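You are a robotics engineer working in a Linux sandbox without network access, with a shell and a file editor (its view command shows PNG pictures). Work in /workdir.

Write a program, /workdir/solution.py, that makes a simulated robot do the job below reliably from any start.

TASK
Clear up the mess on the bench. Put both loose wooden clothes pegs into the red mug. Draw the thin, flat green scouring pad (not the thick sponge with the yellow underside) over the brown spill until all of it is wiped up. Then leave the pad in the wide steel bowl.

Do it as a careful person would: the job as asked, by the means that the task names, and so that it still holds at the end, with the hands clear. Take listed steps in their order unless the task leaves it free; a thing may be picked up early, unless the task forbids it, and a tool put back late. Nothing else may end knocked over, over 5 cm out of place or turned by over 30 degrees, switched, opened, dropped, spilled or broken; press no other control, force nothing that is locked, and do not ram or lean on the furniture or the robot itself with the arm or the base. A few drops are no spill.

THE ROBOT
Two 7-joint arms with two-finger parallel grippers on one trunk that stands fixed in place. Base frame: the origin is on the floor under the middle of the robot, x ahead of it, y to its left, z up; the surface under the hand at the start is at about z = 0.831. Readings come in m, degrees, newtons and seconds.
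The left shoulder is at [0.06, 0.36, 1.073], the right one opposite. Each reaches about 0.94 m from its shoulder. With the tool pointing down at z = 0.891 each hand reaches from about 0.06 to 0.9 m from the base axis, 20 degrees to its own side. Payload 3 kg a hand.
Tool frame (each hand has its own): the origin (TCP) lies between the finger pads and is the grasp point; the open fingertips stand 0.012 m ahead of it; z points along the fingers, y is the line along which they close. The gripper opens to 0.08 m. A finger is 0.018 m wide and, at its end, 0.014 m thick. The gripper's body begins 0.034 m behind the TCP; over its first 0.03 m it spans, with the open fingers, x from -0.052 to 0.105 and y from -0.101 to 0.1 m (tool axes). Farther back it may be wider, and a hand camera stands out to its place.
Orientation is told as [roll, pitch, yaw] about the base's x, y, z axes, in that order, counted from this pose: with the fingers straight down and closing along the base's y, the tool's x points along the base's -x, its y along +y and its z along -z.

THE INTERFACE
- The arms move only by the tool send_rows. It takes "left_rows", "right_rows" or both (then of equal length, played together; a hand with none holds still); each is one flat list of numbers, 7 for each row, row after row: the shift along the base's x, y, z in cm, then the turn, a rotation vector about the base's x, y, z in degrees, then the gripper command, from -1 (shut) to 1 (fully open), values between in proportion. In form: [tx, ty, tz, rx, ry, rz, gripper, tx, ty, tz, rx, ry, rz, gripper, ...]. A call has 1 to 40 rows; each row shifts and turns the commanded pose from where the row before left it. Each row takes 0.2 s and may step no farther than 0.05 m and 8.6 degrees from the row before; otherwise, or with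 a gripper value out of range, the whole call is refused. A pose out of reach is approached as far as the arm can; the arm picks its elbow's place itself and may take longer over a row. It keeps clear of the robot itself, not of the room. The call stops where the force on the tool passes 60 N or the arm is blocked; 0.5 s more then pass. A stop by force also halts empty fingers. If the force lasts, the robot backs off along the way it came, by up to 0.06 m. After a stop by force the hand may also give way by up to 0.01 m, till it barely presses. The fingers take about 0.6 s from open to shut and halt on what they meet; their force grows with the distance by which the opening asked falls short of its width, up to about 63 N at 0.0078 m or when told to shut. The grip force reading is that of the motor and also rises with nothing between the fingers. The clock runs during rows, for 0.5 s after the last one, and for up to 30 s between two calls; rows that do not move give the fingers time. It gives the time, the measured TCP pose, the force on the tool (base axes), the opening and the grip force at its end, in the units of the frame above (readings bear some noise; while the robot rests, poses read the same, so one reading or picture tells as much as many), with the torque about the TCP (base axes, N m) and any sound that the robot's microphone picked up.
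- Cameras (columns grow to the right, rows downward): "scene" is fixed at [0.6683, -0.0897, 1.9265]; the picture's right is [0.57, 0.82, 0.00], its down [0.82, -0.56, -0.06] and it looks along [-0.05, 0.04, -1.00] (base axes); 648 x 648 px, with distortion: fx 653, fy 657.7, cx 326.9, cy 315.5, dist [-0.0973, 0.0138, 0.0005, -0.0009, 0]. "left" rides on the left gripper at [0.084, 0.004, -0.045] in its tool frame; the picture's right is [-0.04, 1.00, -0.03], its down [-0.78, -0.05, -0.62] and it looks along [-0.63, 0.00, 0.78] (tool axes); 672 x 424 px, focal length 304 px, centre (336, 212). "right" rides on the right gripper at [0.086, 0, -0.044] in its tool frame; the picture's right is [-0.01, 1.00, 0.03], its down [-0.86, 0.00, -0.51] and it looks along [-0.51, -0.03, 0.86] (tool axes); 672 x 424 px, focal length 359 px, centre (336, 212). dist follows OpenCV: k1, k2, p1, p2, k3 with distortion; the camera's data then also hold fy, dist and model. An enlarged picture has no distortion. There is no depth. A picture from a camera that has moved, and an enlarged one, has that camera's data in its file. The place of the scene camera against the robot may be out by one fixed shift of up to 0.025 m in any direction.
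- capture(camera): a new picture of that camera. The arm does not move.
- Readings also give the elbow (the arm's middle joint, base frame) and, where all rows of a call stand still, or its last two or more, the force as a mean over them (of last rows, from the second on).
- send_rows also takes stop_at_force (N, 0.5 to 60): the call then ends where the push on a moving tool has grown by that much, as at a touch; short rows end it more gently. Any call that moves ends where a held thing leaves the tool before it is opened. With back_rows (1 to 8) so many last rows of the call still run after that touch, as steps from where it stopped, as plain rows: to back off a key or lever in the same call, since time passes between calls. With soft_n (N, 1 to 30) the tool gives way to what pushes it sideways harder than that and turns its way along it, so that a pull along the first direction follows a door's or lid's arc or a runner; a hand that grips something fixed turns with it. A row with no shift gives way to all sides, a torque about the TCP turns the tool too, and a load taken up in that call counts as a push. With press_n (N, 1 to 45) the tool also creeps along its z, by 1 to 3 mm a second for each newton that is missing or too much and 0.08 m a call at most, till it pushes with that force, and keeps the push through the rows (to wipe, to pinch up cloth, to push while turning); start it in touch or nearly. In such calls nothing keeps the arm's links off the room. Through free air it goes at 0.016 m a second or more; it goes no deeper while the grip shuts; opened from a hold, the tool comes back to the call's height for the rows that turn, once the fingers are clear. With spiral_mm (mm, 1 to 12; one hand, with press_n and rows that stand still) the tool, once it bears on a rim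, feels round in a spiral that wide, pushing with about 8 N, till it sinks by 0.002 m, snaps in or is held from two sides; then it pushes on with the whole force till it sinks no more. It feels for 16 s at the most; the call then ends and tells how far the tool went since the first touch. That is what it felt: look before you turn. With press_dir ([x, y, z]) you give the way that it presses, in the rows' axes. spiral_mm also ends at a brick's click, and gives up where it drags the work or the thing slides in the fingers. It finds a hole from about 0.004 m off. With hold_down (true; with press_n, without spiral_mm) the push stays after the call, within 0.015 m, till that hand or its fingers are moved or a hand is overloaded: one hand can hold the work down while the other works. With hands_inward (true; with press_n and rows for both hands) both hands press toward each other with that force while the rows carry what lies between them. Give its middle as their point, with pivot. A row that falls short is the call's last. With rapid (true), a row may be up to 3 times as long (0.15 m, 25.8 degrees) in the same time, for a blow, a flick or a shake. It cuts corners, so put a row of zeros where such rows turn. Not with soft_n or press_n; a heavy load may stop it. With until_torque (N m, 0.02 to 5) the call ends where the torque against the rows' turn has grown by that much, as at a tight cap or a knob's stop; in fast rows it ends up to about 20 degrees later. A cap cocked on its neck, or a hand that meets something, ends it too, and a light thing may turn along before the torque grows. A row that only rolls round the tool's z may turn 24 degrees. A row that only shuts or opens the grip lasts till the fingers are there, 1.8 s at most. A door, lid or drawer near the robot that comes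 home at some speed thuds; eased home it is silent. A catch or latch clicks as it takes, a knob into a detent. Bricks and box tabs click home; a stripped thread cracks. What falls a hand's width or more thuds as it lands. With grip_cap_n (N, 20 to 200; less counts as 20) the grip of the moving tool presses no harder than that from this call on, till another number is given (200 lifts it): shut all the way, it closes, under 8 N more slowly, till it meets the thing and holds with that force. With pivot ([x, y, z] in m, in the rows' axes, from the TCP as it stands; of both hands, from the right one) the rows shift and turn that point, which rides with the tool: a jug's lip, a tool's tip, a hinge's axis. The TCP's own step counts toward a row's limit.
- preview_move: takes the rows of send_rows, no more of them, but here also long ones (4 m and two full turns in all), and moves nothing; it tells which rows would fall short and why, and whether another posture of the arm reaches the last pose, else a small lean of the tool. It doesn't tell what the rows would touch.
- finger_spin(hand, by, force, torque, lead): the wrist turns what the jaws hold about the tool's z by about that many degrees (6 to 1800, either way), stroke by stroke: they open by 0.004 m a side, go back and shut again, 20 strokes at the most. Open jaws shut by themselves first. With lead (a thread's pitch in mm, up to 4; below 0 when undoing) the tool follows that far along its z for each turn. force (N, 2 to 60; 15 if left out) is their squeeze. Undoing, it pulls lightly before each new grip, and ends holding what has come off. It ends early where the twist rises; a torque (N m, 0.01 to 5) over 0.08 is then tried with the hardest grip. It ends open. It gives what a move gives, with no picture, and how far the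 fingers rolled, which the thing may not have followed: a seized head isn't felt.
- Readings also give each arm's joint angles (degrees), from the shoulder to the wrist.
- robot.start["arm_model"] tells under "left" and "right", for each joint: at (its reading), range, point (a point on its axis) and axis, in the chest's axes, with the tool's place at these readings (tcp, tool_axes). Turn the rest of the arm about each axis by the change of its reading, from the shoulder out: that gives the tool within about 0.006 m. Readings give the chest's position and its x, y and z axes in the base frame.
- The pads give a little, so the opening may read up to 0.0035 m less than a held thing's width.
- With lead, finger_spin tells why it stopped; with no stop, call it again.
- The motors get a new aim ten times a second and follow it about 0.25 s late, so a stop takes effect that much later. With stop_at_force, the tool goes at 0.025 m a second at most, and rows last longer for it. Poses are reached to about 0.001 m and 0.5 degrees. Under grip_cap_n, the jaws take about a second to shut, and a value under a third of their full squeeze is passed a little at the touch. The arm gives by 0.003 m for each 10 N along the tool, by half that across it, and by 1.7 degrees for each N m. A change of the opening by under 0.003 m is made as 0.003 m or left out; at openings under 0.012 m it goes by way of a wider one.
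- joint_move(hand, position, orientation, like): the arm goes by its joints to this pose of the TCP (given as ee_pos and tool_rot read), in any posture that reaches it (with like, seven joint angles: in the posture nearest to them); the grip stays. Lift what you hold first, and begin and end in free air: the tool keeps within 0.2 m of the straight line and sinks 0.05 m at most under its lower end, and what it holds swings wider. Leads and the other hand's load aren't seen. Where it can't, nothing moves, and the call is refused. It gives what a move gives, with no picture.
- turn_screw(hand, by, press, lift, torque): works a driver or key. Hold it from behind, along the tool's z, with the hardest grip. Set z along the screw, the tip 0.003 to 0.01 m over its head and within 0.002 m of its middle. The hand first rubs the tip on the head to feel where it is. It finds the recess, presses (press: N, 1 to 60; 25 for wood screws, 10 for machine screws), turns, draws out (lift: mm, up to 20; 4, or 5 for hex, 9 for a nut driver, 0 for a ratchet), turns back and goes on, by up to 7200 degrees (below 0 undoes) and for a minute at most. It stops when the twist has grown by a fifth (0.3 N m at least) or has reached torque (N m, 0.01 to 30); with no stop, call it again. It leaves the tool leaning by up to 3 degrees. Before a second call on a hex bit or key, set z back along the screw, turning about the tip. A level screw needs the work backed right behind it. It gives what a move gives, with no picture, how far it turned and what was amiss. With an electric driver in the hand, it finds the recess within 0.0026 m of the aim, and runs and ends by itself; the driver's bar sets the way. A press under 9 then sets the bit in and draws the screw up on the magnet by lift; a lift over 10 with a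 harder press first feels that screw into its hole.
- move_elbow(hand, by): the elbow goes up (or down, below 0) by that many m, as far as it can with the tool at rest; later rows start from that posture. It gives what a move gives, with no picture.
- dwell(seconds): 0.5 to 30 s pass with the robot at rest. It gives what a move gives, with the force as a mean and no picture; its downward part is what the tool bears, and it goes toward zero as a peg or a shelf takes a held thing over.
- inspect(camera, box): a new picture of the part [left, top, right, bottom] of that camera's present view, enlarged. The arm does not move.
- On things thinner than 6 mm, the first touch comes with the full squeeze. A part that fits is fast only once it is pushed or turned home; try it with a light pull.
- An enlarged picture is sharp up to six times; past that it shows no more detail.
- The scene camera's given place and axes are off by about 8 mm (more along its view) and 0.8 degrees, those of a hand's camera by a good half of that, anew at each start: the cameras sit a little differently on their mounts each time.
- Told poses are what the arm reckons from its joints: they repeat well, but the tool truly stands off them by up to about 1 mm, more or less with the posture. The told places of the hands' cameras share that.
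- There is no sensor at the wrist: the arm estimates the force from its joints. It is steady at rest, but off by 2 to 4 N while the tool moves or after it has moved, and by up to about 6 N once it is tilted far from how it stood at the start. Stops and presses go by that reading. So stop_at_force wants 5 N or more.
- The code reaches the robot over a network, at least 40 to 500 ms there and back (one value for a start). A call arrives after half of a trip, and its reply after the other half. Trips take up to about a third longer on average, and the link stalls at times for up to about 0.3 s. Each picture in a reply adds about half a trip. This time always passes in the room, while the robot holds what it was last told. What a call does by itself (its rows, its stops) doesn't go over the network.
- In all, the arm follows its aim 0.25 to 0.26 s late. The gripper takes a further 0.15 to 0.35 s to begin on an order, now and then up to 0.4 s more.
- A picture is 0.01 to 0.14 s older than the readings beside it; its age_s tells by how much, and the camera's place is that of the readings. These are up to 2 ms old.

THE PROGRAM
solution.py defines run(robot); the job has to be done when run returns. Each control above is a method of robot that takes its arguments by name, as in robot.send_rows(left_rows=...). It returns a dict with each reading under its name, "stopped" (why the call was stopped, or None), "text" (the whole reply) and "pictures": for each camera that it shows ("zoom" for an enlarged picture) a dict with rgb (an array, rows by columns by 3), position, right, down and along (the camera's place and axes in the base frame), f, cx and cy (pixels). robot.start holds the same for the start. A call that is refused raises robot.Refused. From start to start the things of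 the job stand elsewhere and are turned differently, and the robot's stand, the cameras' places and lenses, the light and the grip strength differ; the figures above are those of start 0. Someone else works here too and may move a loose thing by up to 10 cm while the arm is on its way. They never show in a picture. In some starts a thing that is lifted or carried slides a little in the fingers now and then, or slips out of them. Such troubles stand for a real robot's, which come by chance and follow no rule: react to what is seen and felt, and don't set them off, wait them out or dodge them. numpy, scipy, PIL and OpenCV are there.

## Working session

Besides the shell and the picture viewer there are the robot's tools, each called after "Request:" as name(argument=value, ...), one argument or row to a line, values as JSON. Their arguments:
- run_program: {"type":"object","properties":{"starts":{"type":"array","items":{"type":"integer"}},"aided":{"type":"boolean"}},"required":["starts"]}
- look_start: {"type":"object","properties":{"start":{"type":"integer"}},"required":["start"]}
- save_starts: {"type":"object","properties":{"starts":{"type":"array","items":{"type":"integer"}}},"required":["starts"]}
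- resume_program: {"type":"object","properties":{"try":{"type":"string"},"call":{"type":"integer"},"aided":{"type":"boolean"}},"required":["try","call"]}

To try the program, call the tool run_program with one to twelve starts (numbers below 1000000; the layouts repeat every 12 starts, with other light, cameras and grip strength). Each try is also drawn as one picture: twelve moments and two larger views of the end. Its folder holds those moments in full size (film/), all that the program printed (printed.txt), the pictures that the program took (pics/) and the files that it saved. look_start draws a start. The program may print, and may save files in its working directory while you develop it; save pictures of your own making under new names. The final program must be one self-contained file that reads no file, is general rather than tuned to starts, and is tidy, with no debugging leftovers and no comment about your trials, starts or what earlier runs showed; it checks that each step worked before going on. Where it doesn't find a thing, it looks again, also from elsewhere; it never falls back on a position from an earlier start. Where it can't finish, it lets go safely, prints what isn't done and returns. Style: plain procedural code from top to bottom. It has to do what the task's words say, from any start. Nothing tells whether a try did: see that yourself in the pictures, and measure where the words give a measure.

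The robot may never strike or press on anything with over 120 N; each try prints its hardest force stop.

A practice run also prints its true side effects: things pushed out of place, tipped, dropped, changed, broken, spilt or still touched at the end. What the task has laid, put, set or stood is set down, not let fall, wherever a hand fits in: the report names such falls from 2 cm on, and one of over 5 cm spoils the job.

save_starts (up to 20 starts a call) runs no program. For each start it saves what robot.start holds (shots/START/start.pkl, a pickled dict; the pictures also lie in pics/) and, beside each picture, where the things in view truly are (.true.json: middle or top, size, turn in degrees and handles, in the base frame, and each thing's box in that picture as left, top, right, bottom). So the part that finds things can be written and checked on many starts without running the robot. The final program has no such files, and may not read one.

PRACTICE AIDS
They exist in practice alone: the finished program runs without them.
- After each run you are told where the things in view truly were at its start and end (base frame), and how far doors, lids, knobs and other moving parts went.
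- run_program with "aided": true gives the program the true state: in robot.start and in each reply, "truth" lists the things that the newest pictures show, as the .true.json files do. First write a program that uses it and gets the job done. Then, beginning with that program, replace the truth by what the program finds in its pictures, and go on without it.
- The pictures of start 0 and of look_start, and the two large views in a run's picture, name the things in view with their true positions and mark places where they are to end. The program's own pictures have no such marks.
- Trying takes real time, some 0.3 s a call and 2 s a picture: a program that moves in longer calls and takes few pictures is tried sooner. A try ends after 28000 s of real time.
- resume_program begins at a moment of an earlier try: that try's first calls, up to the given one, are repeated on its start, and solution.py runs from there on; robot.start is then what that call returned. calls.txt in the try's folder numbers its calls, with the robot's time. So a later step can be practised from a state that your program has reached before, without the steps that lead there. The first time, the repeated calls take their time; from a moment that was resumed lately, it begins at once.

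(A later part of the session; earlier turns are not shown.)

Request:
run_program(
  starts=[25,26,27,37,38,39,49,50,51,22,36,14],
  aided=true,
)

```text
start 25: the program ran to its end; ended at 56 s after 50 calls; force stops 0; side effects: scourer was laid on the spill, not wiped over it; picture: runs/008_start25/film.png
truly, at the start (base frame, m): clothes peg middle [0.626, 0.069, 0.834], turned -157.0 degrees; bath mug middle [0.544, 0.215, 0.887], turned 64.0 degrees; clothes peg middle [0.532, -0.121, 0.834], turned -154.0 degrees; scouring pad middle [0.678, -0.025, 0.833]; steel bowl middle [0.701, -0.348, 0.875], turned 178.0 degrees; peg jaw middle [0.53, -0.128, 0.833], turned to -0.0 degrees (shut 0.0, open 14.0); soap box lid middle [0.658, 0.387, 0.842], turned 160.0 degrees; soap box middle [0.573, -0.573, 0.84], turned -92.0 degrees
truly, at the end (base frame, m): clothes peg middle [0.626, 0.069, 0.834], turned -157.0 degrees; bath mug middle [0.544, 0.215, 0.887], turned 64.0 degrees; clothes peg middle [0.532, -0.121, 0.834], turned -154.0 degrees; scouring pad middle [0.701, -0.344, 0.872]; steel bowl middle [0.701, -0.348, 0.875], turned 178.0 degrees; khaki wiping cloth middle [0.858, -0.377, 0.801], its own corners [[0.827, -0.295, 0.713], [0.844, -0.42, 0.702], [0.877, -0.467, 0.829], [0.887, -0.337, 0.829]], 18% lying open; sponge middle [0.815, -0.542, 0.845]; soap box middle [0.573, -0.573, 0.84], turned -92.0 degrees; peg jaw middle [0.53, -0.128, 0.833], turned to -0.0 degrees (shut 0.0, open 14.0); steel tumbler middle [1.005, -0.265, 0.879], turned 178.0 degrees; soap box lid middle [0.988, -0.116, 0.855], turned -93.0 degrees; second bench chest drawer middle [0.767, -0.362, 0.584], slid to 0.0 (shut 0.0, open 0.535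); soap box middle [0.988, -0.116, 0.84], turned -93.0 degrees; peg jaw middle [0.624, 0.062, 0.833], turned to -0.0 degrees (shut 0.0, open 14.0); soap dispenser middle [1.134, -0.285, 0.897], turned -92.0 degrees
truly, parts that move: peg jaw turns from 0 (shut) to 14 (open) degrees: -0 at the start, -0 to -0 on the way, -0 at the end; peg jaw turns from 0 (shut) to 14 (open) degrees: -0 at the start, -0 to -0 on the way, -0 at the end; peg jaw turns from 0 (shut) to 14 (open) degrees: -0 at the start, -0 to -0 on the way, -0 at the end; top bench chest drawer slides from 0 (shut) to 535 (open) mm: -0 at the start, -0 to -0 on the way, -0 at the end; second bench chest drawer slides from 0 (shut) to 535 (open) mm: 0 at the start, 0 to 0 on the way, 0 at the end; third bench chest drawer slides from 0 (shut) to 535 (open) mm: 0 at the start, 0 to 0 on the way, 0 at the end

start 26: the program ran to its end; ended at 74 s after 50 calls; force stops 0; side effects: scourer was laid on the spill, not wiped over it; picture: runs/008_start26/film.png
truly, at the start (base frame, m): clothes peg middle [0.692, 0.088, 0.832], turned -1.0 degrees; bath mug middle [0.589, 0.301, 0.885], turned -95.0 degrees; clothes peg middle [0.535, -0.055, 0.832], turned 107.0 degrees; scouring pad middle [0.683, -0.071, 0.831]; steel bowl middle [0.753, -0.29, 0.873], turned -175.0 degrees; peg jaw middle [0.528, -0.052, 0.831], turned to -0.0 degrees (shut 0.0, open 14.0); bar of soap middle [0.822, 0.25, 0.843], turned -172.0 degrees; bar of soap middle [0.814, 0.301, 0.843], turned -177.0 degrees; peg jaw middle [0.697, 0.093, 0.831], turned to -0.0 degrees (shut 0.0, open 14.0); soap saucer middle [0.818, 0.276, 0.833], turned -175.0 degrees
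truly, at the end (base frame, m): clothes peg middle [0.692, 0.088, 0.832], turned -1.0 degrees; bath mug middle [0.589, 0.301, 0.885], turned -95.0 degrees; clothes peg middle [0.535, -0.055, 0.832], turned 107.0 degrees; scouring pad middle [0.743, -0.288, 0.87]; steel bowl middle [0.753, -0.29, 0.873], turned -175.0 degrees; khaki wiping cloth middle [0.913, -0.299, 0.799], its own corners [[0.872, -0.221, 0.711], [0.903, -0.343, 0.7], [0.943, -0.386, 0.827], [0.936, -0.256, 0.827]], 18% lying open; sponge middle [0.881, -0.444, 0.843]; top bench chest drawer middle [0.82, -0.295, 0.713], slid to 0.0 (shut 0.0, open 0.535); soap box middle [0.653, -0.529, 0.838], turned -85.0 degrees; steel tumbler middle [1.044, -0.17, 0.877], turned -175.0 degrees; nail brush middle [0.94, -0.54, 0.843], turned 163.0 degrees; peg jaw middle [0.528, -0.052, 0.831], turned to -0.0 degrees (shut 0.0, open 14.0); second bench chest drawer middle [0.82, -0.295, 0.582], slid to 0.0 (shut 0.0, open 0.535); peg jaw middle [0.697, 0.093, 0.831], turned to -0.0 degrees (shut 0.0, open 14.0); soap box lid middle [1.041, 0.025, 0.853], turned -72.0 degrees; soap dispenser middle [1.175, -0.174, 0.895], turned -85.0 degrees
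truly, parts that move: peg jaw turns from 0 (shut) to 14 (open) degrees: -0 at the start, -0 to -0 on the way, -0 at the end; peg jaw turns from 0 (shut) to 14 (open) degrees: -0 at the start, -0 to -0 on the way, -0 at the end; peg jaw turns from 0 (shut) to 14 (open) degrees: -0 at the start, -0 to -0 on the way, -0 at the end; top bench chest drawer slides from 0 (shut) to 535 (open) mm: 0 at the start, 0 to 0 on the way, 0 at the end; second bench chest drawer slides from 0 (shut) to 535 (open) mm: 0 at the start, 0 to 0 on the way, 0 at the end

start 27: the program ran to its end; ended at 64 s after 50 calls; force stops 0; side effects: scourer was laid on the spill, not wiped over it; picture: runs/008_start27/film.png
truly, at the start (base frame, m): clothes peg middle [0.803, -0.113, 0.837], turned -24.0 degrees; bath mug middle [0.657, 0.23, 0.89], turned -154.0 degrees; clothes peg middle [0.599, 0.105, 0.837], turned -9.0 degrees; scouring pad middle [0.625, -0.089, 0.836]; steel bowl middle [0.711, -0.325, 0.878], turned 177.0 degrees; soap box middle [0.578, -0.548, 0.843], turned -93.0 degrees; bench lamp switch rocker middle [0.863, -0.649, 1.099], turned to 7.0 degrees (shut -7.0, open 7.0); peg jaw middle [0.605, 0.11, 0.836], turned to -0.0 degrees (shut 0.0, open 14.0)
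truly, at the end (base frame, m): clothes peg middle [0.803, -0.113, 0.837], turned -24.0 degrees; bath mug middle [0.657, 0.23, 0.89], turned -154.0 degrees; clothes peg middle [0.599, 0.105, 0.837], turned -9.0 degrees; scouring pad middle [0.705, -0.324, 0.875]; steel bowl middle [0.711, -0.325, 0.878], turned 177.0 degrees; khaki wiping cloth middle [0.867, -0.357, 0.804], its own corners [[0.838, -0.274, 0.716], [0.852, -0.399, 0.705], [0.885, -0.447, 0.832], [0.897, -0.317, 0.832]], 18% lying open; sponge middle [0.804, -0.521, 0.848]; top bench chest drawer middle [0.776, -0.34, 0.718], slid to -0.0 (shut 0.0, open 0.535); peg jaw middle [0.81, -0.109, 0.836], turned to -0.0 degrees (shut 0.0, open 14.0); soap box middle [0.578, -0.548, 0.843], turned -93.0 degrees; steel tumbler middle [1.016, -0.247, 0.881], turned 177.0 degrees; nail brush middle [0.861, -0.599, 0.848], turned 155.0 degrees; second bench chest drawer middle [0.776, -0.34, 0.587], slid to 0.0 (shut 0.0, open 0.535); soap box lid middle [1.037, -0.083, 0.857], turned -110.0 degrees; soap box middle [1.037, -0.083, 0.843], turned -110.0 degrees; soap dispenser middle [1.145, -0.269, 0.9], turned -93.0 degrees
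truly, parts that move: bench lamp switch rocker turns from -7 (shut) to 7 (open) degrees: 7 at the start, 7 to 7 on the way, 7 at the end; peg jaw turns from 0 (shut) to 14 (open) degrees: -0 at the start, -0 to -0 on the way, -0 at the end; peg jaw turns from 0 (shut) to 14 (open) degrees: -0 at the start, -0 to -0 on the way, -0 at the end; peg jaw turns from 0 (shut) to 14 (open) degrees: -0 at the start, -0 to -0 on the way, -0 at the end; top bench chest drawer slides from 0 (shut) to 535 (open) mm: -0 at the start, -0 to -0 on the way, -0 at the end; second bench chest drawer slides from 0 (shut) to 535 (open) mm: 0 at the start, 0 to 0 on the way, 0 at the end

start 37: the program ran to its end; ended at 73 s after 50 calls; force stops 0; side effects: scourer was laid on the spill, not wiped over it; picture: runs/008_start37/film.png
truly, at the start (base frame, m): clothes peg middle [0.626, 0.069, 0.834], turned -157.0 degrees; bath mug middle [0.544, 0.215, 0.887], turned 64.0 degrees; clothes peg middle [0.532, -0.121, 0.834], turned -154.0 degrees; scouring pad middle [0.678, -0.025, 0.833]; steel bowl middle [0.701, -0.348, 0.875], turned 178.0 degrees; peg jaw middle [0.53, -0.128, 0.833], turned to -0.0 degrees (shut 0.0, open 14.0); soap box lid middle [0.658, 0.387, 0.842], turned 160.0 degrees; peg jaw middle [0.624, 0.062, 0.833], turned to -0.0 degrees (shut 0.0, open 14.0)
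truly, at the end (base frame, m): clothes peg middle [0.626, 0.069, 0.834], turned -157.0 degrees; bath mug middle [0.544, 0.215, 0.887], turned 64.0 degrees; clothes peg middle [0.532, -0.121, 0.834], turned -154.0 degrees; scouring pad middle [0.704, -0.343, 0.872]; steel bowl middle [0.701, -0.348, 0.875], turned 178.0 degrees; khaki wiping cloth middle [0.858, -0.377, 0.801], its own corners [[0.827, -0.295, 0.713], [0.844, -0.42, 0.702], [0.877, -0.467, 0.829], [0.887, -0.337, 0.829]], 18% lying open; sponge middle [0.815, -0.542, 0.845]; top bench chest drawer middle [0.767, -0.362, 0.715], slid to -0.0 (shut 0.0, open 0.535); soap box middle [0.573, -0.573, 0.84], turned -92.0 degrees; peg jaw middle [0.53, -0.128, 0.833], turned to -0.0 degrees (shut 0.0, open 14.0); steel tumbler middle [1.005, -0.265, 0.879], turned 178.0 degrees; nail brush middle [0.856, -0.619, 0.845], turned 156.0 degrees; soap box lid middle [0.988, -0.116, 0.855], turned -93.0 degrees; second bench chest drawer middle [0.767, -0.362, 0.584], slid to 0.0 (shut 0.0, open 0.535); soap box middle [0.988, -0.116, 0.84], turned -93.0 degrees; peg jaw middle [0.624, 0.062, 0.833], turned to -0.0 degrees (shut 0.0, open 14.0)
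truly, parts that move: peg jaw turns from 0 (shut) to 14 (open) degrees: -0 at the start, -0 to -0 on the way, -0 at the end; peg jaw turns from 0 (shut) to 14 (open) degrees: -0 at the start, -0 to -0 on the way, -0 at the end; peg jaw turns from 0 (shut) to 14 (open) degrees: -0 at the start, -0 to -0 on the way, -0 at the end; top bench chest drawer slides from 0 (shut) to 535 (open) mm: -0 at the start, -0 to -0 on the way, -0 at the end; second bench chest drawer slides from 0 (shut) to 535 (open) mm: 0 at the start, 0 to 0 on the way, 0 at the end

start 38: the program ran to its end; ended at 57 s after 50 calls; force stops 0; side effects: scourer was laid on the spill, not wiped over it; picture: runs/008_start38/film.png
truly, at the start (base frame, m): clothes peg middle [0.692, 0.088, 0.832], turned -1.0 degrees; bath mug middle [0.589, 0.301, 0.885], turned -95.0 degrees; clothes peg middle [0.535, -0.055, 0.832], turned 107.0 degrees; scouring pad middle [0.683, -0.071, 0.831]; steel bowl middle [0.753, -0.29, 0.873], turned -175.0 degrees; soap box middle [0.653, -0.529, 0.838], turned -85.0 degrees; peg jaw middle [0.697, 0.093, 0.831], turned to -0.0 degrees (shut 0.0, open 14.0); bar of soap middle [0.814, 0.301, 0.843], turned -177.0 degrees; bar of soap middle [0.822, 0.25, 0.843], turned -172.0 degrees; peg jaw middle [0.528, -0.052, 0.831], turned to -0.0 degrees (shut 0.0, open 14.0)
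truly, at the end (base frame, m): clothes peg middle [0.692, 0.088, 0.832], turned -1.0 degrees; bath mug middle [0.589, 0.301, 0.885], turned -95.0 degrees; clothes peg middle [0.535, -0.055, 0.832], turned 107.0 degrees; scouring pad middle [0.752, -0.291, 0.87]; steel bowl middle [0.753, -0.29, 0.873], turned -175.0 degrees; khaki wiping cloth middle [0.913, -0.299, 0.799], its own corners [[0.872, -0.221, 0.711], [0.903, -0.343, 0.7], [0.943, -0.386, 0.827], [0.936, -0.256, 0.827]], 18% lying open; top bench chest drawer middle [0.82, -0.295, 0.713], slid to -0.0 (shut 0.0, open 0.535); soap box middle [0.653, -0.529, 0.838], turned -85.0 degrees; steel tumbler middle [1.044, -0.17, 0.877], turned -175.0 degrees; peg jaw middle [0.528, -0.052, 0.831], turned to -0.0 degrees (shut 0.0, open 14.0); second bench chest drawer middle [0.82, -0.295, 0.582], slid to 0.0 (shut 0.0, open 0.535); peg jaw middle [0.697, 0.093, 0.831], turned to -0.0 degrees (shut 0.0, open 14.0); soap box lid middle [1.041, 0.025, 0.853], turned -72.0 degrees; soap dispenser middle [1.175, -0.174, 0.895], turned -85.0 degrees; soap box middle [1.041, 0.025, 0.838], turned -72.0 degrees
truly, parts that move: peg jaw turns from 0 (shut) to 14 (open) degrees: -0 at the start, -0 to -0 on the way, -0 at the end; peg jaw turns from 0 (shut) to 14 (open) degrees: -0 at the start, -0 to -0 on the way, -0 at the end; peg jaw turns from 0 (shut) to 14 (open) degrees: -0 at the start, -0 to -0 on the way, -0 at the end; top bench chest drawer slides from 0 (shut) to 535 (open) mm: -0 at the start, -0 to -0 on the way, -0 at the end; second bench chest drawer slides from 0 (shut) to 535 (open) mm: 0 at the start, 0 to 0 on the way, 0 at the end; third bench chest drawer slides from 0 (shut) to 535 (open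) mm: 0 at the start, 0 to 0 on the way, 0 at the end

start 39: the program ran to its end; ended at 62 s after 50 calls; force stops 0; side effects: scourer was laid on the spill, not wiped over it; picture: runs/008_start39/film.png
truly, at the start (base frame, m): clothes peg middle [0.803, -0.112, 0.837], turned -24.0 degrees; bath mug middle [0.657, 0.231, 0.89], turned -154.0 degrees; clothes peg middle [0.599, 0.105, 0.837], turned -9.0 degrees; scouring pad middle [0.625, -0.089, 0.836]; steel bowl middle [0.711, -0.325, 0.878], turned 177.0 degrees; peg jaw middle [0.605, 0.11, 0.836], turned to -0.0 degrees (shut 0.0, open 14.0)
truly, at the end (base frame, m): clothes peg middle [0.803, -0.112, 0.837], turned -24.0 degrees; bath mug middle [0.657, 0.231, 0.89], turned -154.0 degrees; clothes peg middle [0.599, 0.105, 0.837], turned -9.0 degrees; scouring pad middle [0.709, -0.325, 0.875]; steel bowl middle [0.711, -0.325, 0.878], turned 177.0 degrees; khaki wiping cloth middle [0.867, -0.356, 0.804], its own corners [[0.838, -0.274, 0.716], [0.852, -0.399, 0.705], [0.885, -0.447, 0.832], [0.897, -0.317, 0.832]], 18% lying open; sponge middle [0.804, -0.52, 0.848]; top bench chest drawer middle [0.776, -0.339, 0.718], slid to -0.0 (shut 0.0, open 0.535); peg jaw middle [0.81, -0.109, 0.836], turned to -0.0 degrees (shut 0.0, open 14.0); steel tumbler middle [1.016, -0.247, 0.881], turned 177.0 degrees; nail brush middle [0.861, -0.599, 0.848], turned 155.0 degrees; second bench chest drawer middle [0.776, -0.339, 0.587], slid to 0.0 (shut 0.0, open 0.535); soap box lid middle [1.037, -0.083, 0.857], turned -110.0 degrees; soap box middle [1.037, -0.083, 0.843], turned -110.0 degrees; soap dispenser middle [1.145, -0.269, 0.9], turned -93.0 degrees
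truly, parts that move: peg jaw turns from 0 (shut) to 14 (open) degrees: -0 at the start, -0 to -0 on the way, -0 at the end; peg jaw turns from 0 (shut) to 14 (open) degrees: -0 at the start, -0 to -0 on the way, -0 at the end; peg jaw turns from 0 (shut) to 14 (open) degrees: -0 at the start, -0 to -0 on the way, -0 at the end; top bench chest drawer slides from 0 (shut) to 535 (open) mm: -0 at the start, -0 to -0 on the way, -0 at the end; second bench chest drawer slides from 0 (shut) to 535 (open) mm: 0 at the start, 0 to 0 on the way, 0 at the end; third bench chest drawer slides from 0 (shut) to 535 (open) mm: 0 at the start, 0 to 0 on the way, 0 at the end

start 49: the program ran to its end; ended at 80 s after 50 calls; force stops 0; side effects: scourer was laid on the spill, not wiped over it; picture: runs/008_start49/film.png
truly, at the start (base frame, m): clothes peg middle [0.626, 0.069, 0.834], turned -157.0 degrees; bath mug middle [0.544, 0.214, 0.887], turned 64.0 degrees; clothes peg middle [0.532, -0.121, 0.834], turned -154.0 degrees; scouring pad middle [0.678, -0.025, 0.833]; steel bowl middle [0.701, -0.348, 0.875], turned 178.0 degrees; peg jaw middle [0.53, -0.128, 0.833], turned to -0.0 degrees (shut 0.0, open 14.0); peg jaw middle [0.624, 0.062, 0.833], turned to -0.0 degrees (shut 0.0, open 14.0)
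truly, at the end (base frame, m): clothes peg middle [0.626, 0.07, 0.834], turned -148.0 degrees; bath mug middle [0.544, 0.214, 0.887], turned 64.0 degrees; clothes peg middle [0.532, -0.121, 0.834], turned -154.0 degrees; scouring pad middle [0.673, 0.007, 0.834]; steel bowl middle [0.701, -0.348, 0.875], turned 178.0 degrees; khaki wiping cloth middle [0.858, -0.377, 0.801], its own corners [[0.827, -0.295, 0.713], [0.844, -0.42, 0.702], [0.877, -0.467, 0.829], [0.887, -0.337, 0.829]], 18% lying open; sponge middle [0.815, -0.542, 0.845]; top bench chest drawer middle [0.767, -0.362, 0.715], slid to -0.0 (shut 0.0, open 0.535); soap box middle [0.573, -0.573, 0.84], turned -92.0 degrees; peg jaw middle [0.53, -0.128, 0.833], turned to -0.0 degrees (shut 0.0, open 14.0); soap box lid middle [0.988, -0.116, 0.855], turned -93.0 degrees; second bench chest drawer middle [0.767, -0.362, 0.584], slid to 0.0 (shut 0.0, open 0.535); soap box middle [0.988, -0.116, 0.84], turned -93.0 degrees; peg jaw middle [0.625, 0.063, 0.833], turned to -0.0 degrees (shut 0.0, open 14.0); soap dispenser middle [1.134, -0.285, 0.897], turned -92.0 degrees
truly, parts that move: peg jaw turns from 0 (shut) to 14 (open) degrees: -0 at the start, -0 to -0 on the way, -0 at the end; peg jaw turns from 0 (shut) to 14 (open) degrees: -0 at the start, -0 to -0 on the way, -0 at the end; peg jaw turns from 0 (shut) to 14 (open) degrees: -0 at the start, -0 to -0 on the way, -0 at the end; top bench chest drawer slides from 0 (shut) to 535 (open) mm: -0 at the start, -0 to -0 on the way, -0 at the end; peg jaw turns from 0 (shut) to 14 (open) degrees: -0 at the start, -0 to -0 on the way, -0 at the end; second bench chest drawer slides from 0 (shut) to 535 (open) mm: 0 at the start, 0 to 0 on the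 way, 0 at the end; third bench chest drawer slides from 0 (shut) to 535 (open) mm: 0 at the start, 0 to 0 on the way, 0 at the end

start 50: the program ran to its end; ended at 60 s after 50 calls; force stops 0; side effects: scourer was laid on the spill, not wiped over it; picture: runs/008_start50/film.png
truly, at the start (base frame, m): clothes peg middle [0.692, 0.088, 0.832], turned -1.0 degrees; bath mug middle [0.589, 0.301, 0.885], turned -95.0 degrees; clothes peg middle [0.535, -0.055, 0.832], turned 107.0 degrees; scouring pad middle [0.683, -0.071, 0.831]; steel bowl middle [0.754, -0.29, 0.873], turned -175.0 degrees; peg jaw middle [0.528, -0.052, 0.831], turned to -0.0 degrees (shut 0.0, open 14.0)
truly, at the end (base frame, m): clothes peg middle [0.692, 0.088, 0.832], turned -1.0 degrees; bath mug middle [0.589, 0.301, 0.885], turned -95.0 degrees; clothes peg middle [0.535, -0.055, 0.832], turned 107.0 degrees; scouring pad middle [0.719, -0.083, 0.831]; steel bowl middle [0.756, -0.279, 0.873], turned -176.0 degrees; khaki wiping cloth middle [0.913, -0.299, 0.799], its own corners [[0.872, -0.221, 0.711], [0.903, -0.343, 0.7], [0.943, -0.386, 0.827], [0.936, -0.256, 0.827]], 18% lying open; sponge middle [0.881, -0.444, 0.843]; soap box middle [0.653, -0.529, 0.838], turned -85.0 degrees; steel tumbler middle [1.044, -0.169, 0.877], turned -175.0 degrees; nail brush middle [0.94, -0.54, 0.843], turned 163.0 degrees; peg jaw middle [0.528, -0.052, 0.831], turned to -0.0 degrees (shut 0.0, open 14.0); second bench chest drawer middle [0.82, -0.295, 0.582], slid to 0.0 (shut 0.0, open 0.535); peg jaw middle [0.697, 0.094, 0.831], turned to -0.0 degrees (shut 0.0, open 14.0); soap box lid middle [1.041, 0.025, 0.853], turned -72.0 degrees; soap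 box middle [1.041, 0.025, 0.838], turned -72.0 degrees
truly, parts that move: peg jaw turns from 0 (shut) to 14 (open) degrees: -0 at the start, -0 to -0 on the way, -0 at the end; peg jaw turns from 0 (shut) to 14 (open) degrees: -0 at the start, -0 to -0 on the way, -0 at the end; peg jaw turns from 0 (shut) to 14 (open) degrees: -0 at the start, -0 to -0 on the way, -0 at the end; top bench chest drawer slides from 0 (shut) to 535 (open) mm: -0 at the start, -0 to -0 on the way, -0 at the end; second bench chest drawer slides from 0 (shut) to 535 (open) mm: 0 at the start, 0 to 0 on the way, 0 at the end; third bench chest drawer slides from 0 (shut) to 535 (open) mm: 0 at the start, 0 to 0 on the way, 0 at the end

start 51: the program ran to its end; ended at 68 s after 50 calls; force stops 0; side effects: scourer was laid on the spill, not wiped over it; picture: runs/008_start51/film.png
truly, at the start (base frame, m): clothes peg middle [0.803, -0.113, 0.837], turned -24.0 degrees; bath mug middle [0.657, 0.23, 0.89], turned -154.0 degrees; clothes peg middle [0.599, 0.105, 0.837], turned -9.0 degrees; scouring pad middle [0.625, -0.089, 0.836]; steel bowl middle [0.711, -0.325, 0.878], turned 177.0 degrees; peg jaw middle [0.605, 0.11, 0.836], turned to -0.0 degrees (shut 0.0, open 14.0); soap box lid middle [0.643, 0.49, 0.845], turned -144.0 degrees
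truly, at the end (base frame, m): clothes peg middle [0.803, -0.113, 0.837], turned -24.0 degrees; bath mug middle [0.657, 0.23, 0.89], turned -154.0 degrees; clothes peg middle [0.599, 0.105, 0.837], turned -9.0 degrees; scouring pad middle [0.631, -0.084, 0.836]; steel bowl middle [0.711, -0.325, 0.878], turned 177.0 degrees; khaki wiping cloth middle [0.867, -0.357, 0.804], its own corners [[0.838, -0.274, 0.716], [0.852, -0.399, 0.705], [0.885, -0.447, 0.832], [0.897, -0.317, 0.832]], 18% lying open; sponge middle [0.804, -0.521, 0.848]; top bench chest drawer middle [0.776, -0.34, 0.718], slid to -0.0 (shut 0.0, open 0.535); peg jaw middle [0.81, -0.109, 0.836], turned to -0.0 degrees (shut 0.0, open 14.0); soap box middle [0.578, -0.548, 0.843], turned -93.0 degrees; steel tumbler middle [1.016, -0.247, 0.881], turned 177.0 degrees; nail brush middle [0.861, -0.599, 0.848], turned 155.0 degrees; second bench chest drawer middle [0.776, -0.34, 0.587], slid to 0.0 (shut 0.0, open 0.535); soap box lid middle [1.037, -0.083, 0.857], turned -110.0 degrees; soap box middle [1.037, -0.083, 0.843], turned -110.0 degrees; soap dispenser middle [1.145, -0.269, 0.9], turned -93.0 degrees
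truly, parts that move: peg jaw turns from 0 (shut) to 14 (open) degrees: -0 at the start, -0 to -0 on the way, -0 at the end; peg jaw turns from 0 (shut) to 14 (open) degrees: -0 at the start, -0 to -0 on the way, -0 at the end; peg jaw turns from 0 (shut) to 14 (open) degrees: -0 at the start, -0 to -0 on the way, -0 at the end; top bench chest drawer slides from 0 (shut) to 535 (open) mm: -0 at the start, -0 to -0 on the way, -0 at the end; second bench chest drawer slides from 0 (shut) to 535 (open) mm: 0 at the start, 0 to 0 on the way, 0 at the end; third bench chest drawer slides from 0 (shut) to 535 (open) mm: 0 at the start, 0 to 0 on the way, 0 at the end

start 22: the program ran to its end; ended at 85 s after 50 calls; force stops 0; side effects: none; picture: runs/008_start22/film.png
truly, at the start (base frame, m): clothes peg middle [0.639, 0.167, 0.836], turned -133.0 degrees; bath mug middle [0.6, 0.289, 0.889], turned -37.0 degrees; clothes peg middle [0.745, 0.143, 0.836], turned 84.0 degrees; scouring pad middle [0.642, -0.054, 0.835]; steel bowl middle [0.72, -0.288, 0.877], turned -178.0 degrees; peg jaw middle [0.64, 0.16, 0.835], turned to -0.0 degrees (shut 0.0, open 14.0); bar of soap middle [0.81, 0.249, 0.847], turned -175.0 degrees; bar of soap middle [0.804, 0.301, 0.847], turned -180.0 degrees; peg jaw middle [0.74, 0.148, 0.835], turned to -0.0 degrees (shut 0.0, open 14.0); soap saucer middle [0.807, 0.275, 0.837], turned -178.0 degrees
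truly, at the end (base frame, m): clothes peg middle [0.639, 0.167, 0.836], turned -133.0 degrees; bath mug middle [0.6, 0.289, 0.889], turned -37.0 degrees; clothes peg middle [0.745, 0.143, 0.836], turned 84.0 degrees; scouring pad middle [0.717, -0.287, 0.874]; steel bowl middle [0.72, -0.288, 0.877], turned -178.0 degrees; khaki wiping cloth middle [0.878, -0.304, 0.803], its own corners [[0.84, -0.224, 0.716], [0.867, -0.347, 0.704], [0.905, -0.392, 0.831], [0.904, -0.261, 0.831]], 18% lying open; top bench chest drawer middle [0.786, -0.296, 0.717], slid to 0.0 (shut 0.0, open 0.535); soap box middle [0.61, -0.523, 0.842], turned -88.0 degrees; steel tumbler middle [1.015, -0.18, 0.881], turned -178.0 degrees; second bench chest drawer middle [0.786, -0.296, 0.587], slid to 0.0 (shut 0.0, open 0.535); soap box lid middle [1.022, -0.042, 0.857], turned -88.0 degrees; soap box middle [1.022, -0.042, 0.842], turned -88.0 degrees
truly, parts that move: peg jaw turns from 0 (shut) to 14 (open) degrees: -0 at the start, -0 to -0 on the way, -0 at the end; peg jaw turns from 0 (shut) to 14 (open) degrees: -0 at the start, -0 to -0 on the way, -0 at the end; top bench chest drawer slides from 0 (shut) to 535 (open) mm: 0 at the start, 0 to 0 on the way, 0 at the end; second bench chest drawer slides from 0 (shut) to 535 (open) mm: 0 at the start, 0 to 0 on the way, 0 at the end; right bench cupboard door turns from 0 (shut) to 108 (open) degrees: 0 at the start, 0 to 0 on the way, 0 at the end; peg jaw turns from 0 (shut) to 14 (open) degrees: -0 at the start, -0 to -0 on the way, -0 at the end; third bench chest drawer slides from 0 (shut) to 535 (open) mm: 0 at the start, 0 to 0 on the way, 0 at the end

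start 36: the program ran to its end; ended at 64 s after 50 calls; force stops 0; side effects: none; picture: runs/008_start36/film.png
truly, at the start (base frame, m): clothes peg middle [0.747, 0.051, 0.836], turned -52.0 degrees; bath mug middle [0.622, 0.251, 0.89], turned -62.0 degrees; clothes peg middle [0.523, -0.107, 0.836], turned 70.0 degrees; scouring pad middle [0.678, -0.107, 0.836]; steel bowl middle [0.723, -0.365, 0.877], turned -180.0 degrees; peg jaw middle [0.754, 0.051, 0.836], turned to -0.0 degrees (shut 0.0, open 14.0); peg jaw middle [0.519, -0.101, 0.836], turned to -0.0 degrees (shut 0.0, open 14.0); soap box lid middle [0.599, 0.404, 0.845], turned -180.0 degrees; bar of soap middle [0.834, 0.168, 0.848], turned -177.0 degrees; bar of soap middle [0.83, 0.219, 0.848], turned 178.0 degrees; soap saucer middle [0.832, 0.193, 0.838], turned -180.0 degrees
truly, at the end (base frame, m): clothes peg middle [0.747, 0.051, 0.836], turned -52.0 degrees; bath mug middle [0.622, 0.251, 0.89], turned -62.0 degrees; clothes peg middle [0.517, -0.105, 0.836], turned 80.0 degrees; scouring pad middle [0.731, -0.369, 0.874]; steel bowl middle [0.723, -0.365, 0.877], turned -180.0 degrees; khaki wiping cloth middle [0.869, -0.381, 0.806], its own corners [[0.847, -0.307, 0.715], [0.865, -0.428, 0.705], [0.889, -0.464, 0.881], [0.806, -0.314, 0.835]], 14% lying open; sponge middle [0.862, -0.503, 0.847]; top bench chest drawer middle [0.789, -0.376, 0.718], slid to -0.0 (shut 0.0, open 0.535); soap box middle [0.604, -0.596, 0.842], turned -90.0 degrees; steel tumbler middle [1.022, -0.269, 0.881], turned -180.0 degrees; peg jaw middle [0.512, -0.099, 0.836], turned to -0.0 degrees (shut 0.0, open 14.0); second bench chest drawer middle [0.789, -0.376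, 0.587], slid to 0.0 (shut 0.0, open 0.535); soap box lid middle [0.987, -0.085, 0.857], turned -84.0 degrees; soap box middle [0.987, -0.085, 0.842], turned -84.0 degrees; peg jaw middle [0.754, 0.051, 0.836], turned to -0.0 degrees (shut 0.0, open 14.0)
truly, parts that move: peg jaw turns from 0 (shut) to 14 (open) degrees: -0 at the start, -0 to -0 on the way, -0 at the end; peg jaw turns from 0 (shut) to 14 (open) degrees: -0 at the start, -0 to -0 on the way, -0 at the end; peg jaw turns from 0 (shut) to 14 (open) degrees: -0 at the start, -0 to -0 on the way, -0 at the end; top bench chest drawer slides from 0 (shut) to 535 (open) mm: -0 at the start, -0 to -0 on the way, -0 at the end; right bench cupboard door turns from 0 (shut) to 108 (open) degrees: 0 at the start, 0 to 0 on the way, 0 at the end; peg jaw turns from 0 (shut) to 14 (open) degrees: -0 at the start, -0 to -0 on the way, -0 at the end; second bench chest drawer slides from 0 (shut) to 535 (open) mm: 0 at the start, 0 to 0 on the way, 0 at the end; third bench chest drawer slides from 0 (shut) to 535 (open) mm: 0 at the start, 0 to 0 on the way, 0 at the end

start 14: the program ran to its end; ended at 21 s after 19 calls; force stops 0; side effects: scourer is still touched; scourer was laid on the spill, not wiped over it; picture: runs/008_start14/film.png
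truly, at the start (base frame, m): clothes peg middle [0.692, 0.088, 0.832], turned -1.0 degrees; bath mug middle [0.589, 0.301, 0.885], turned -95.0 degrees; clothes peg middle [0.535, -0.055, 0.832], turned 107.0 degrees; scouring pad middle [0.683, -0.071, 0.831]; steel bowl middle [0.753, -0.29, 0.873], turned -175.0 degrees; peg jaw middle [0.697, 0.093, 0.831], turned to -0.0 degrees (shut 0.0, open 14.0); bar of soap middle [0.822, 0.25, 0.843], turned -172.0 degrees; bar of soap middle [0.814, 0.301, 0.843], turned -177.0 degrees; soap saucer middle [0.818, 0.276, 0.833], turned -175.0 degrees
truly, at the end (base frame, m): clothes peg middle [0.692, 0.088, 0.832], turned -1.0 degrees; bath mug middle [0.589, 0.301, 0.885], turned -95.0 degrees; clothes peg middle [0.535, -0.055, 0.832], turned 107.0 degrees; scouring pad middle [0.628, -0.045, 0.891]; steel bowl middle [0.753, -0.29, 0.873], turned -175.0 degrees; peg jaw middle [0.528, -0.052, 0.831], turned to -0.0 degrees (shut 0.0, open 14.0); peg jaw middle [0.697, 0.093, 0.831], turned to -0.0 degrees (shut 0.0, open 14.0); bar of soap middle [0.822, 0.25, 0.843], turned -172.0 degrees; soap saucer middle [0.818, 0.276, 0.833], turned -175.0 degrees; top bench chest drawer middle [0.82, -0.295, 0.713], slid to 0.0 (shut 0.0, open 0.535); bar of soap middle [0.814, 0.301, 0.843], turned -177.0 degrees; khaki wiping cloth middle [0.913, -0.299, 0.799], its own corners [[0.872, -0.221, 0.711], [0.903, -0.343, 0.7], [0.943, -0.386, 0.827], [0.936, -0.256, 0.827]], 18% lying open; soap box lid middle [1.041, 0.025, 0.853], turned -72.0 degrees; soap box middle [1.041, 0.025, 0.838], turned -72.0 degrees; steel tumbler middle [1.044, -0.17, 0.877], turned -175.0 degrees
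truly, parts that move: peg jaw turns from 0 (shut) to 14 (open) degrees: -0 at the start, -0 to -0 on the way, -0 at the end; peg jaw turns from 0 (shut) to 14 (open) degrees: -0 at the start, -0 to -0 on the way, -0 at the end; peg jaw turns from 0 (shut) to 14 (open) degrees: -0 at the start, -0 to -0 on the way, -0 at the end; top bench chest drawer slides from 0 (shut) to 535 (open) mm: 0 at the start, 0 to 0 on the way, 0 at the end; second bench chest drawer slides from 0 (shut) to 535 (open) mm: 0 at the start, 0 to 0 on the way, 0 at the end
```

```bash
cd /workdir; n=$(ls runs | tail -1 | cut -c1-3); for r in runs/$n*; do echo $r; grep -E '^(==|PAD)' $r/log.txt | sed -E 's/PAD //; s/\. +/ /g; s/\.\]/]/g; s/\[ +/[/g; s/===== //' | awk '/^[A-D] /{printf "\n%s",$0;next} /^(lifted)/{printf " %s",$0;next} /^down/{next} {sub(/ corn.*top/," top"); sub(/ w .*/,""); printf " | %s",$0}' | tail -n +2; echo; done
```

```text
runs/008_start14
D 0 lifted tcp 103 c [10 -5 66] corn [4 5 100 102] top 117 w 0.0039 24.7 | open tcp 40 c [39 -20 20] top 38 | up tcp 140 c [-6 1 64] top 133
runs/008_start22
D 0 lifted tcp 103 c [15 -3 63] corn [4 4 104 102] top 114 w 0.003 40.9 | open tcp 40 c [67 -13 4] top 8 | up tcp 141 c [67 -12 4] top 8
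D 1 lifted tcp 103 c [15 -1 63] corn [5 4 107 103] top 115 w 0.0075 8.1 | open tcp 40 c [46 -7 19] top 39 | up tcp 140 c [-43 -12 4] top 8
D 2 lifted tcp 215 c [6 0 169] corn [216 107 107 219] top 225 w 0.0078 7.1 | open tcp 52 c [46 5 28] top 49 | up tcp 133 c [12 3 35] top 54 | later tcp 133 c [20 4 43] top 47
runs/008_start25
A 0 lifted tcp 98 c [-1 -0 78] corn [50 49 51 51] top 114 w 0.0027 56.0 | open tcp 58 c [-4 -3 5] top 9 | up tcp 140 c [-6 -3 5] top 9
A 1 lifted tcp 98 c [0 -0 78] corn [48 52 51 51] top 115 w 0.0027 56.5 | open tcp 58 c [1 -2 5] top 9 | up tcp 140 c [1 -2 5] top 9
A 2 lifted tcp 207 c [-1 1 186] corn [161 160 159 161] top 224 w 0.0027 56.2 | open tcp 63 c [1 3 44] top 49 | up tcp 140 c [0 5 44] top 48 | later tcp 140 c [0 5 44] top 48
runs/008_start26
A 0 lifted tcp 98 c [0 -1 74] corn [84 47 47 46] top 112 w 0.0065 12.3 | open tcp 58 c [13 -15 5] top 9 | up tcp 139 c [13 -15 5] top 9
A 1 lifted tcp 97 c [1 2 75] corn [88 57 56 39] top 120 w 0.0024 68.5 | open tcp 59 c [8 12 5] top 12 | up tcp 140 c [8 12 5] top 12
A 2 lifted tcp 207 c [0 0 189] corn [166 160 156 162] top 229 w 0.0024 68.5 | open tcp 63 c [-10 2 44] top 51 | up tcp 140 c [-10 2 44] top 50 | later tcp 140 c [-10 2 44] top 51
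runs/008_start27
A 0 lifted tcp 98 c [-1 -1 78] corn [52 49 53 51] top 115 w 0.0028 53.9 | open tcp 58 c [-2 -0 5] top 9 | up tcp 140 c [-2 0 5] top 9
A 1 lifted tcp 98 c [0 -0 77] corn [92 54 53 44] top 119 w 0.003 53.6 | open tcp 58 c [-3 8 5] top 11 | up tcp 140 c [-3 8 5] top 11
A 2 lifted tcp 209 c [-0 1 190] corn [165 161 159 164] top 230 w 0.0028 53.7 | open tcp 63 c [-6 2 44] top 51 | up tcp 140 c [-6 0 44] top 50 | later tcp 140 c [-6 0 44] top 50
runs/008_start36
D 0 lifted tcp 101 c [14 -6 64] corn [5 4 103 103] top 114 w 0.0034 35.8 | open tcp 40 c [64 -23 5] top 9 | up tcp 141 c [64 -22 5] top 9
D 1 lifted tcp 102 c [13 -5 65] corn [5 5 105 107] top 116 w 0.0031 36.1 | open tcp 40 c [43 -16 20] top 40 | up tcp 140 c [-38 13 8] top 24
D 2 lifted tcp 212 c [6 -7 161] corn [99 94 223 228] top 238 w 0.0071 6.6 | open tcp 51 c [39 -20 42] top 60 | up tcp 133 c [30 -12 43] top 48 | later tcp 133 c [30 -12 43] top 48
runs/008_start37
B 0 lifted tcp 101 c [-0 1 81] corn [55 56 53 53] top 118 w 0.0031 42.3 | open tcp 40 c [1 2 5] top 9 | up tcp 141 c [2 3 5] top 9
B 1 lifted tcp 100 c [1 0 81] corn [56 56 54 54] top 118 w 0.0031 42.2 | open tcp 40 c [3 3 5] top 9 | up tcp 141 c [3 3 5] top 9
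B 2 lifted tcp 210 c [-0 0 190] corn [167 165 160 199] top 228 w 0.0031 42.0 | open tcp 45 c [0 5 30] top 36 | up tcp 140 c [3 5 43] top 48 | later tcp 140 c [3 5 44] top 48
runs/008_start38
B 0 lifted tcp 100 c [-0 -1 80] corn [53 57 55 91] top 118 w 0.0052 13.7 | open tcp 41 c [5 4 5] top 9 | up tcp 139 c [7 6 5] top 9
B 1 lifted tcp 100 c [-0 -2 79] corn [52 54 54 53] top 117 w 0.0052 15.2 | open tcp 40 c [3 3 5] top 9 | up tcp 140 c [3 3 5] top 9
B 2 lifted tcp 212 c [0 -1 190] corn [201 166 201 200] top 229 w 0.0038 21.7 | open tcp 45 c [0 -1 29] top 36 | up tcp 141 c [-1 -1 44] top 48 | later tcp 141 c [-1 -1 44] top 48
runs/008_start39
B 0 lifted tcp 100 c [-0 -1 81] corn [53 54 56 91] top 119 w 0.005 15.2 | open tcp 41 c [0 -1 5] top 9 | up tcp 140 c [1 -1 5] top 9
B 1 lifted tcp 102 c [-0 -1 82] corn [55 58 57 92] top 120 w 0.0065 9.4 | open tcp 40 c [18 -6 5] top 9 | up tcp 140 c [18 -6 5] top 9
B 2 lifted tcp 212 c [0 0 191] corn [164 167 164 164] top 228 w 0.0066 9.0 | open tcp 45 c [-2 -1 30] top 36 | up tcp 140 c [-2 1 44] top 48 | later tcp 140 c [-2 1 44] top 48
runs/008_start49
C 0 lifted tcp 35 c [4 24 6] corn [6 6 13 6] top 20 w 0.0009 0.1 | open tcp 40 c [3 24 6] top 20 | up tcp 140 c [3 24 6] top 20
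C 1 lifted tcp 69 c [3 7 6] corn [6 6 14 6] top 20 w 0.0 49.8 | open tcp 40 c [1 5 6] top 20 | up tcp 141 c [1 6 6] top 20
C 2 lifted tcp 207 c [-5 3 6] corn [6 6 14 6] top 21 w 0.0 50.1 | open tcp 46 c [-28 356 6] top 21 | up tcp 141 c [-28 355 6] top 21 | later tcp 141 c [-28 355 6] top 21
runs/008_start50
C 0 lifted tcp 53 c [30 -9 5] corn [6 6 6 6] top 9 w 0.0 32.5 | open tcp 40 c [29 -11 5] top 9 | up tcp 141 c [30 -9 5] top 9
C 1 lifted tcp 96 c [-1 2 82] corn [75 105 89 89] top 110 w 0.0 37.7 | open tcp 41 c [7 -3 5] top 9 | up tcp 140 c [7 -2 5] top 9
C 2 lifted tcp 209 c [3 1 5] corn [6 6 6 6] top 9 w 0.0 32.7 | open tcp 44 c [-35 207 5] top 9 | up tcp 140 c [-35 207 5] top 9 | later tcp 140 c [-35 207 5] top 9
runs/008_start51
C 0 lifted tcp 48 c [2 2 5] corn [6 6 6 6] top 9 w 0.0009 0.1 | open tcp 39 c [0 2 5] top 9 | up tcp 141 c [2 2 5] top 9
C 1 lifted tcp 47 c [5 2 5] corn [6 6 6 6] top 9 w 0.0004 0.0 | open tcp 41 c [4 1 5] top 9 | up tcp 140 c [5 1 5] top 9
C 2 lifted tcp 58 c [1 2 5] corn [6 6 6 6] top 9 w 0.0006 0.1 | open tcp 44 c [-80 241 5] top 9 | up tcp 140 c [-79 241 5] top 9 | later tcp 140 c [-79 241 5] top 9
```

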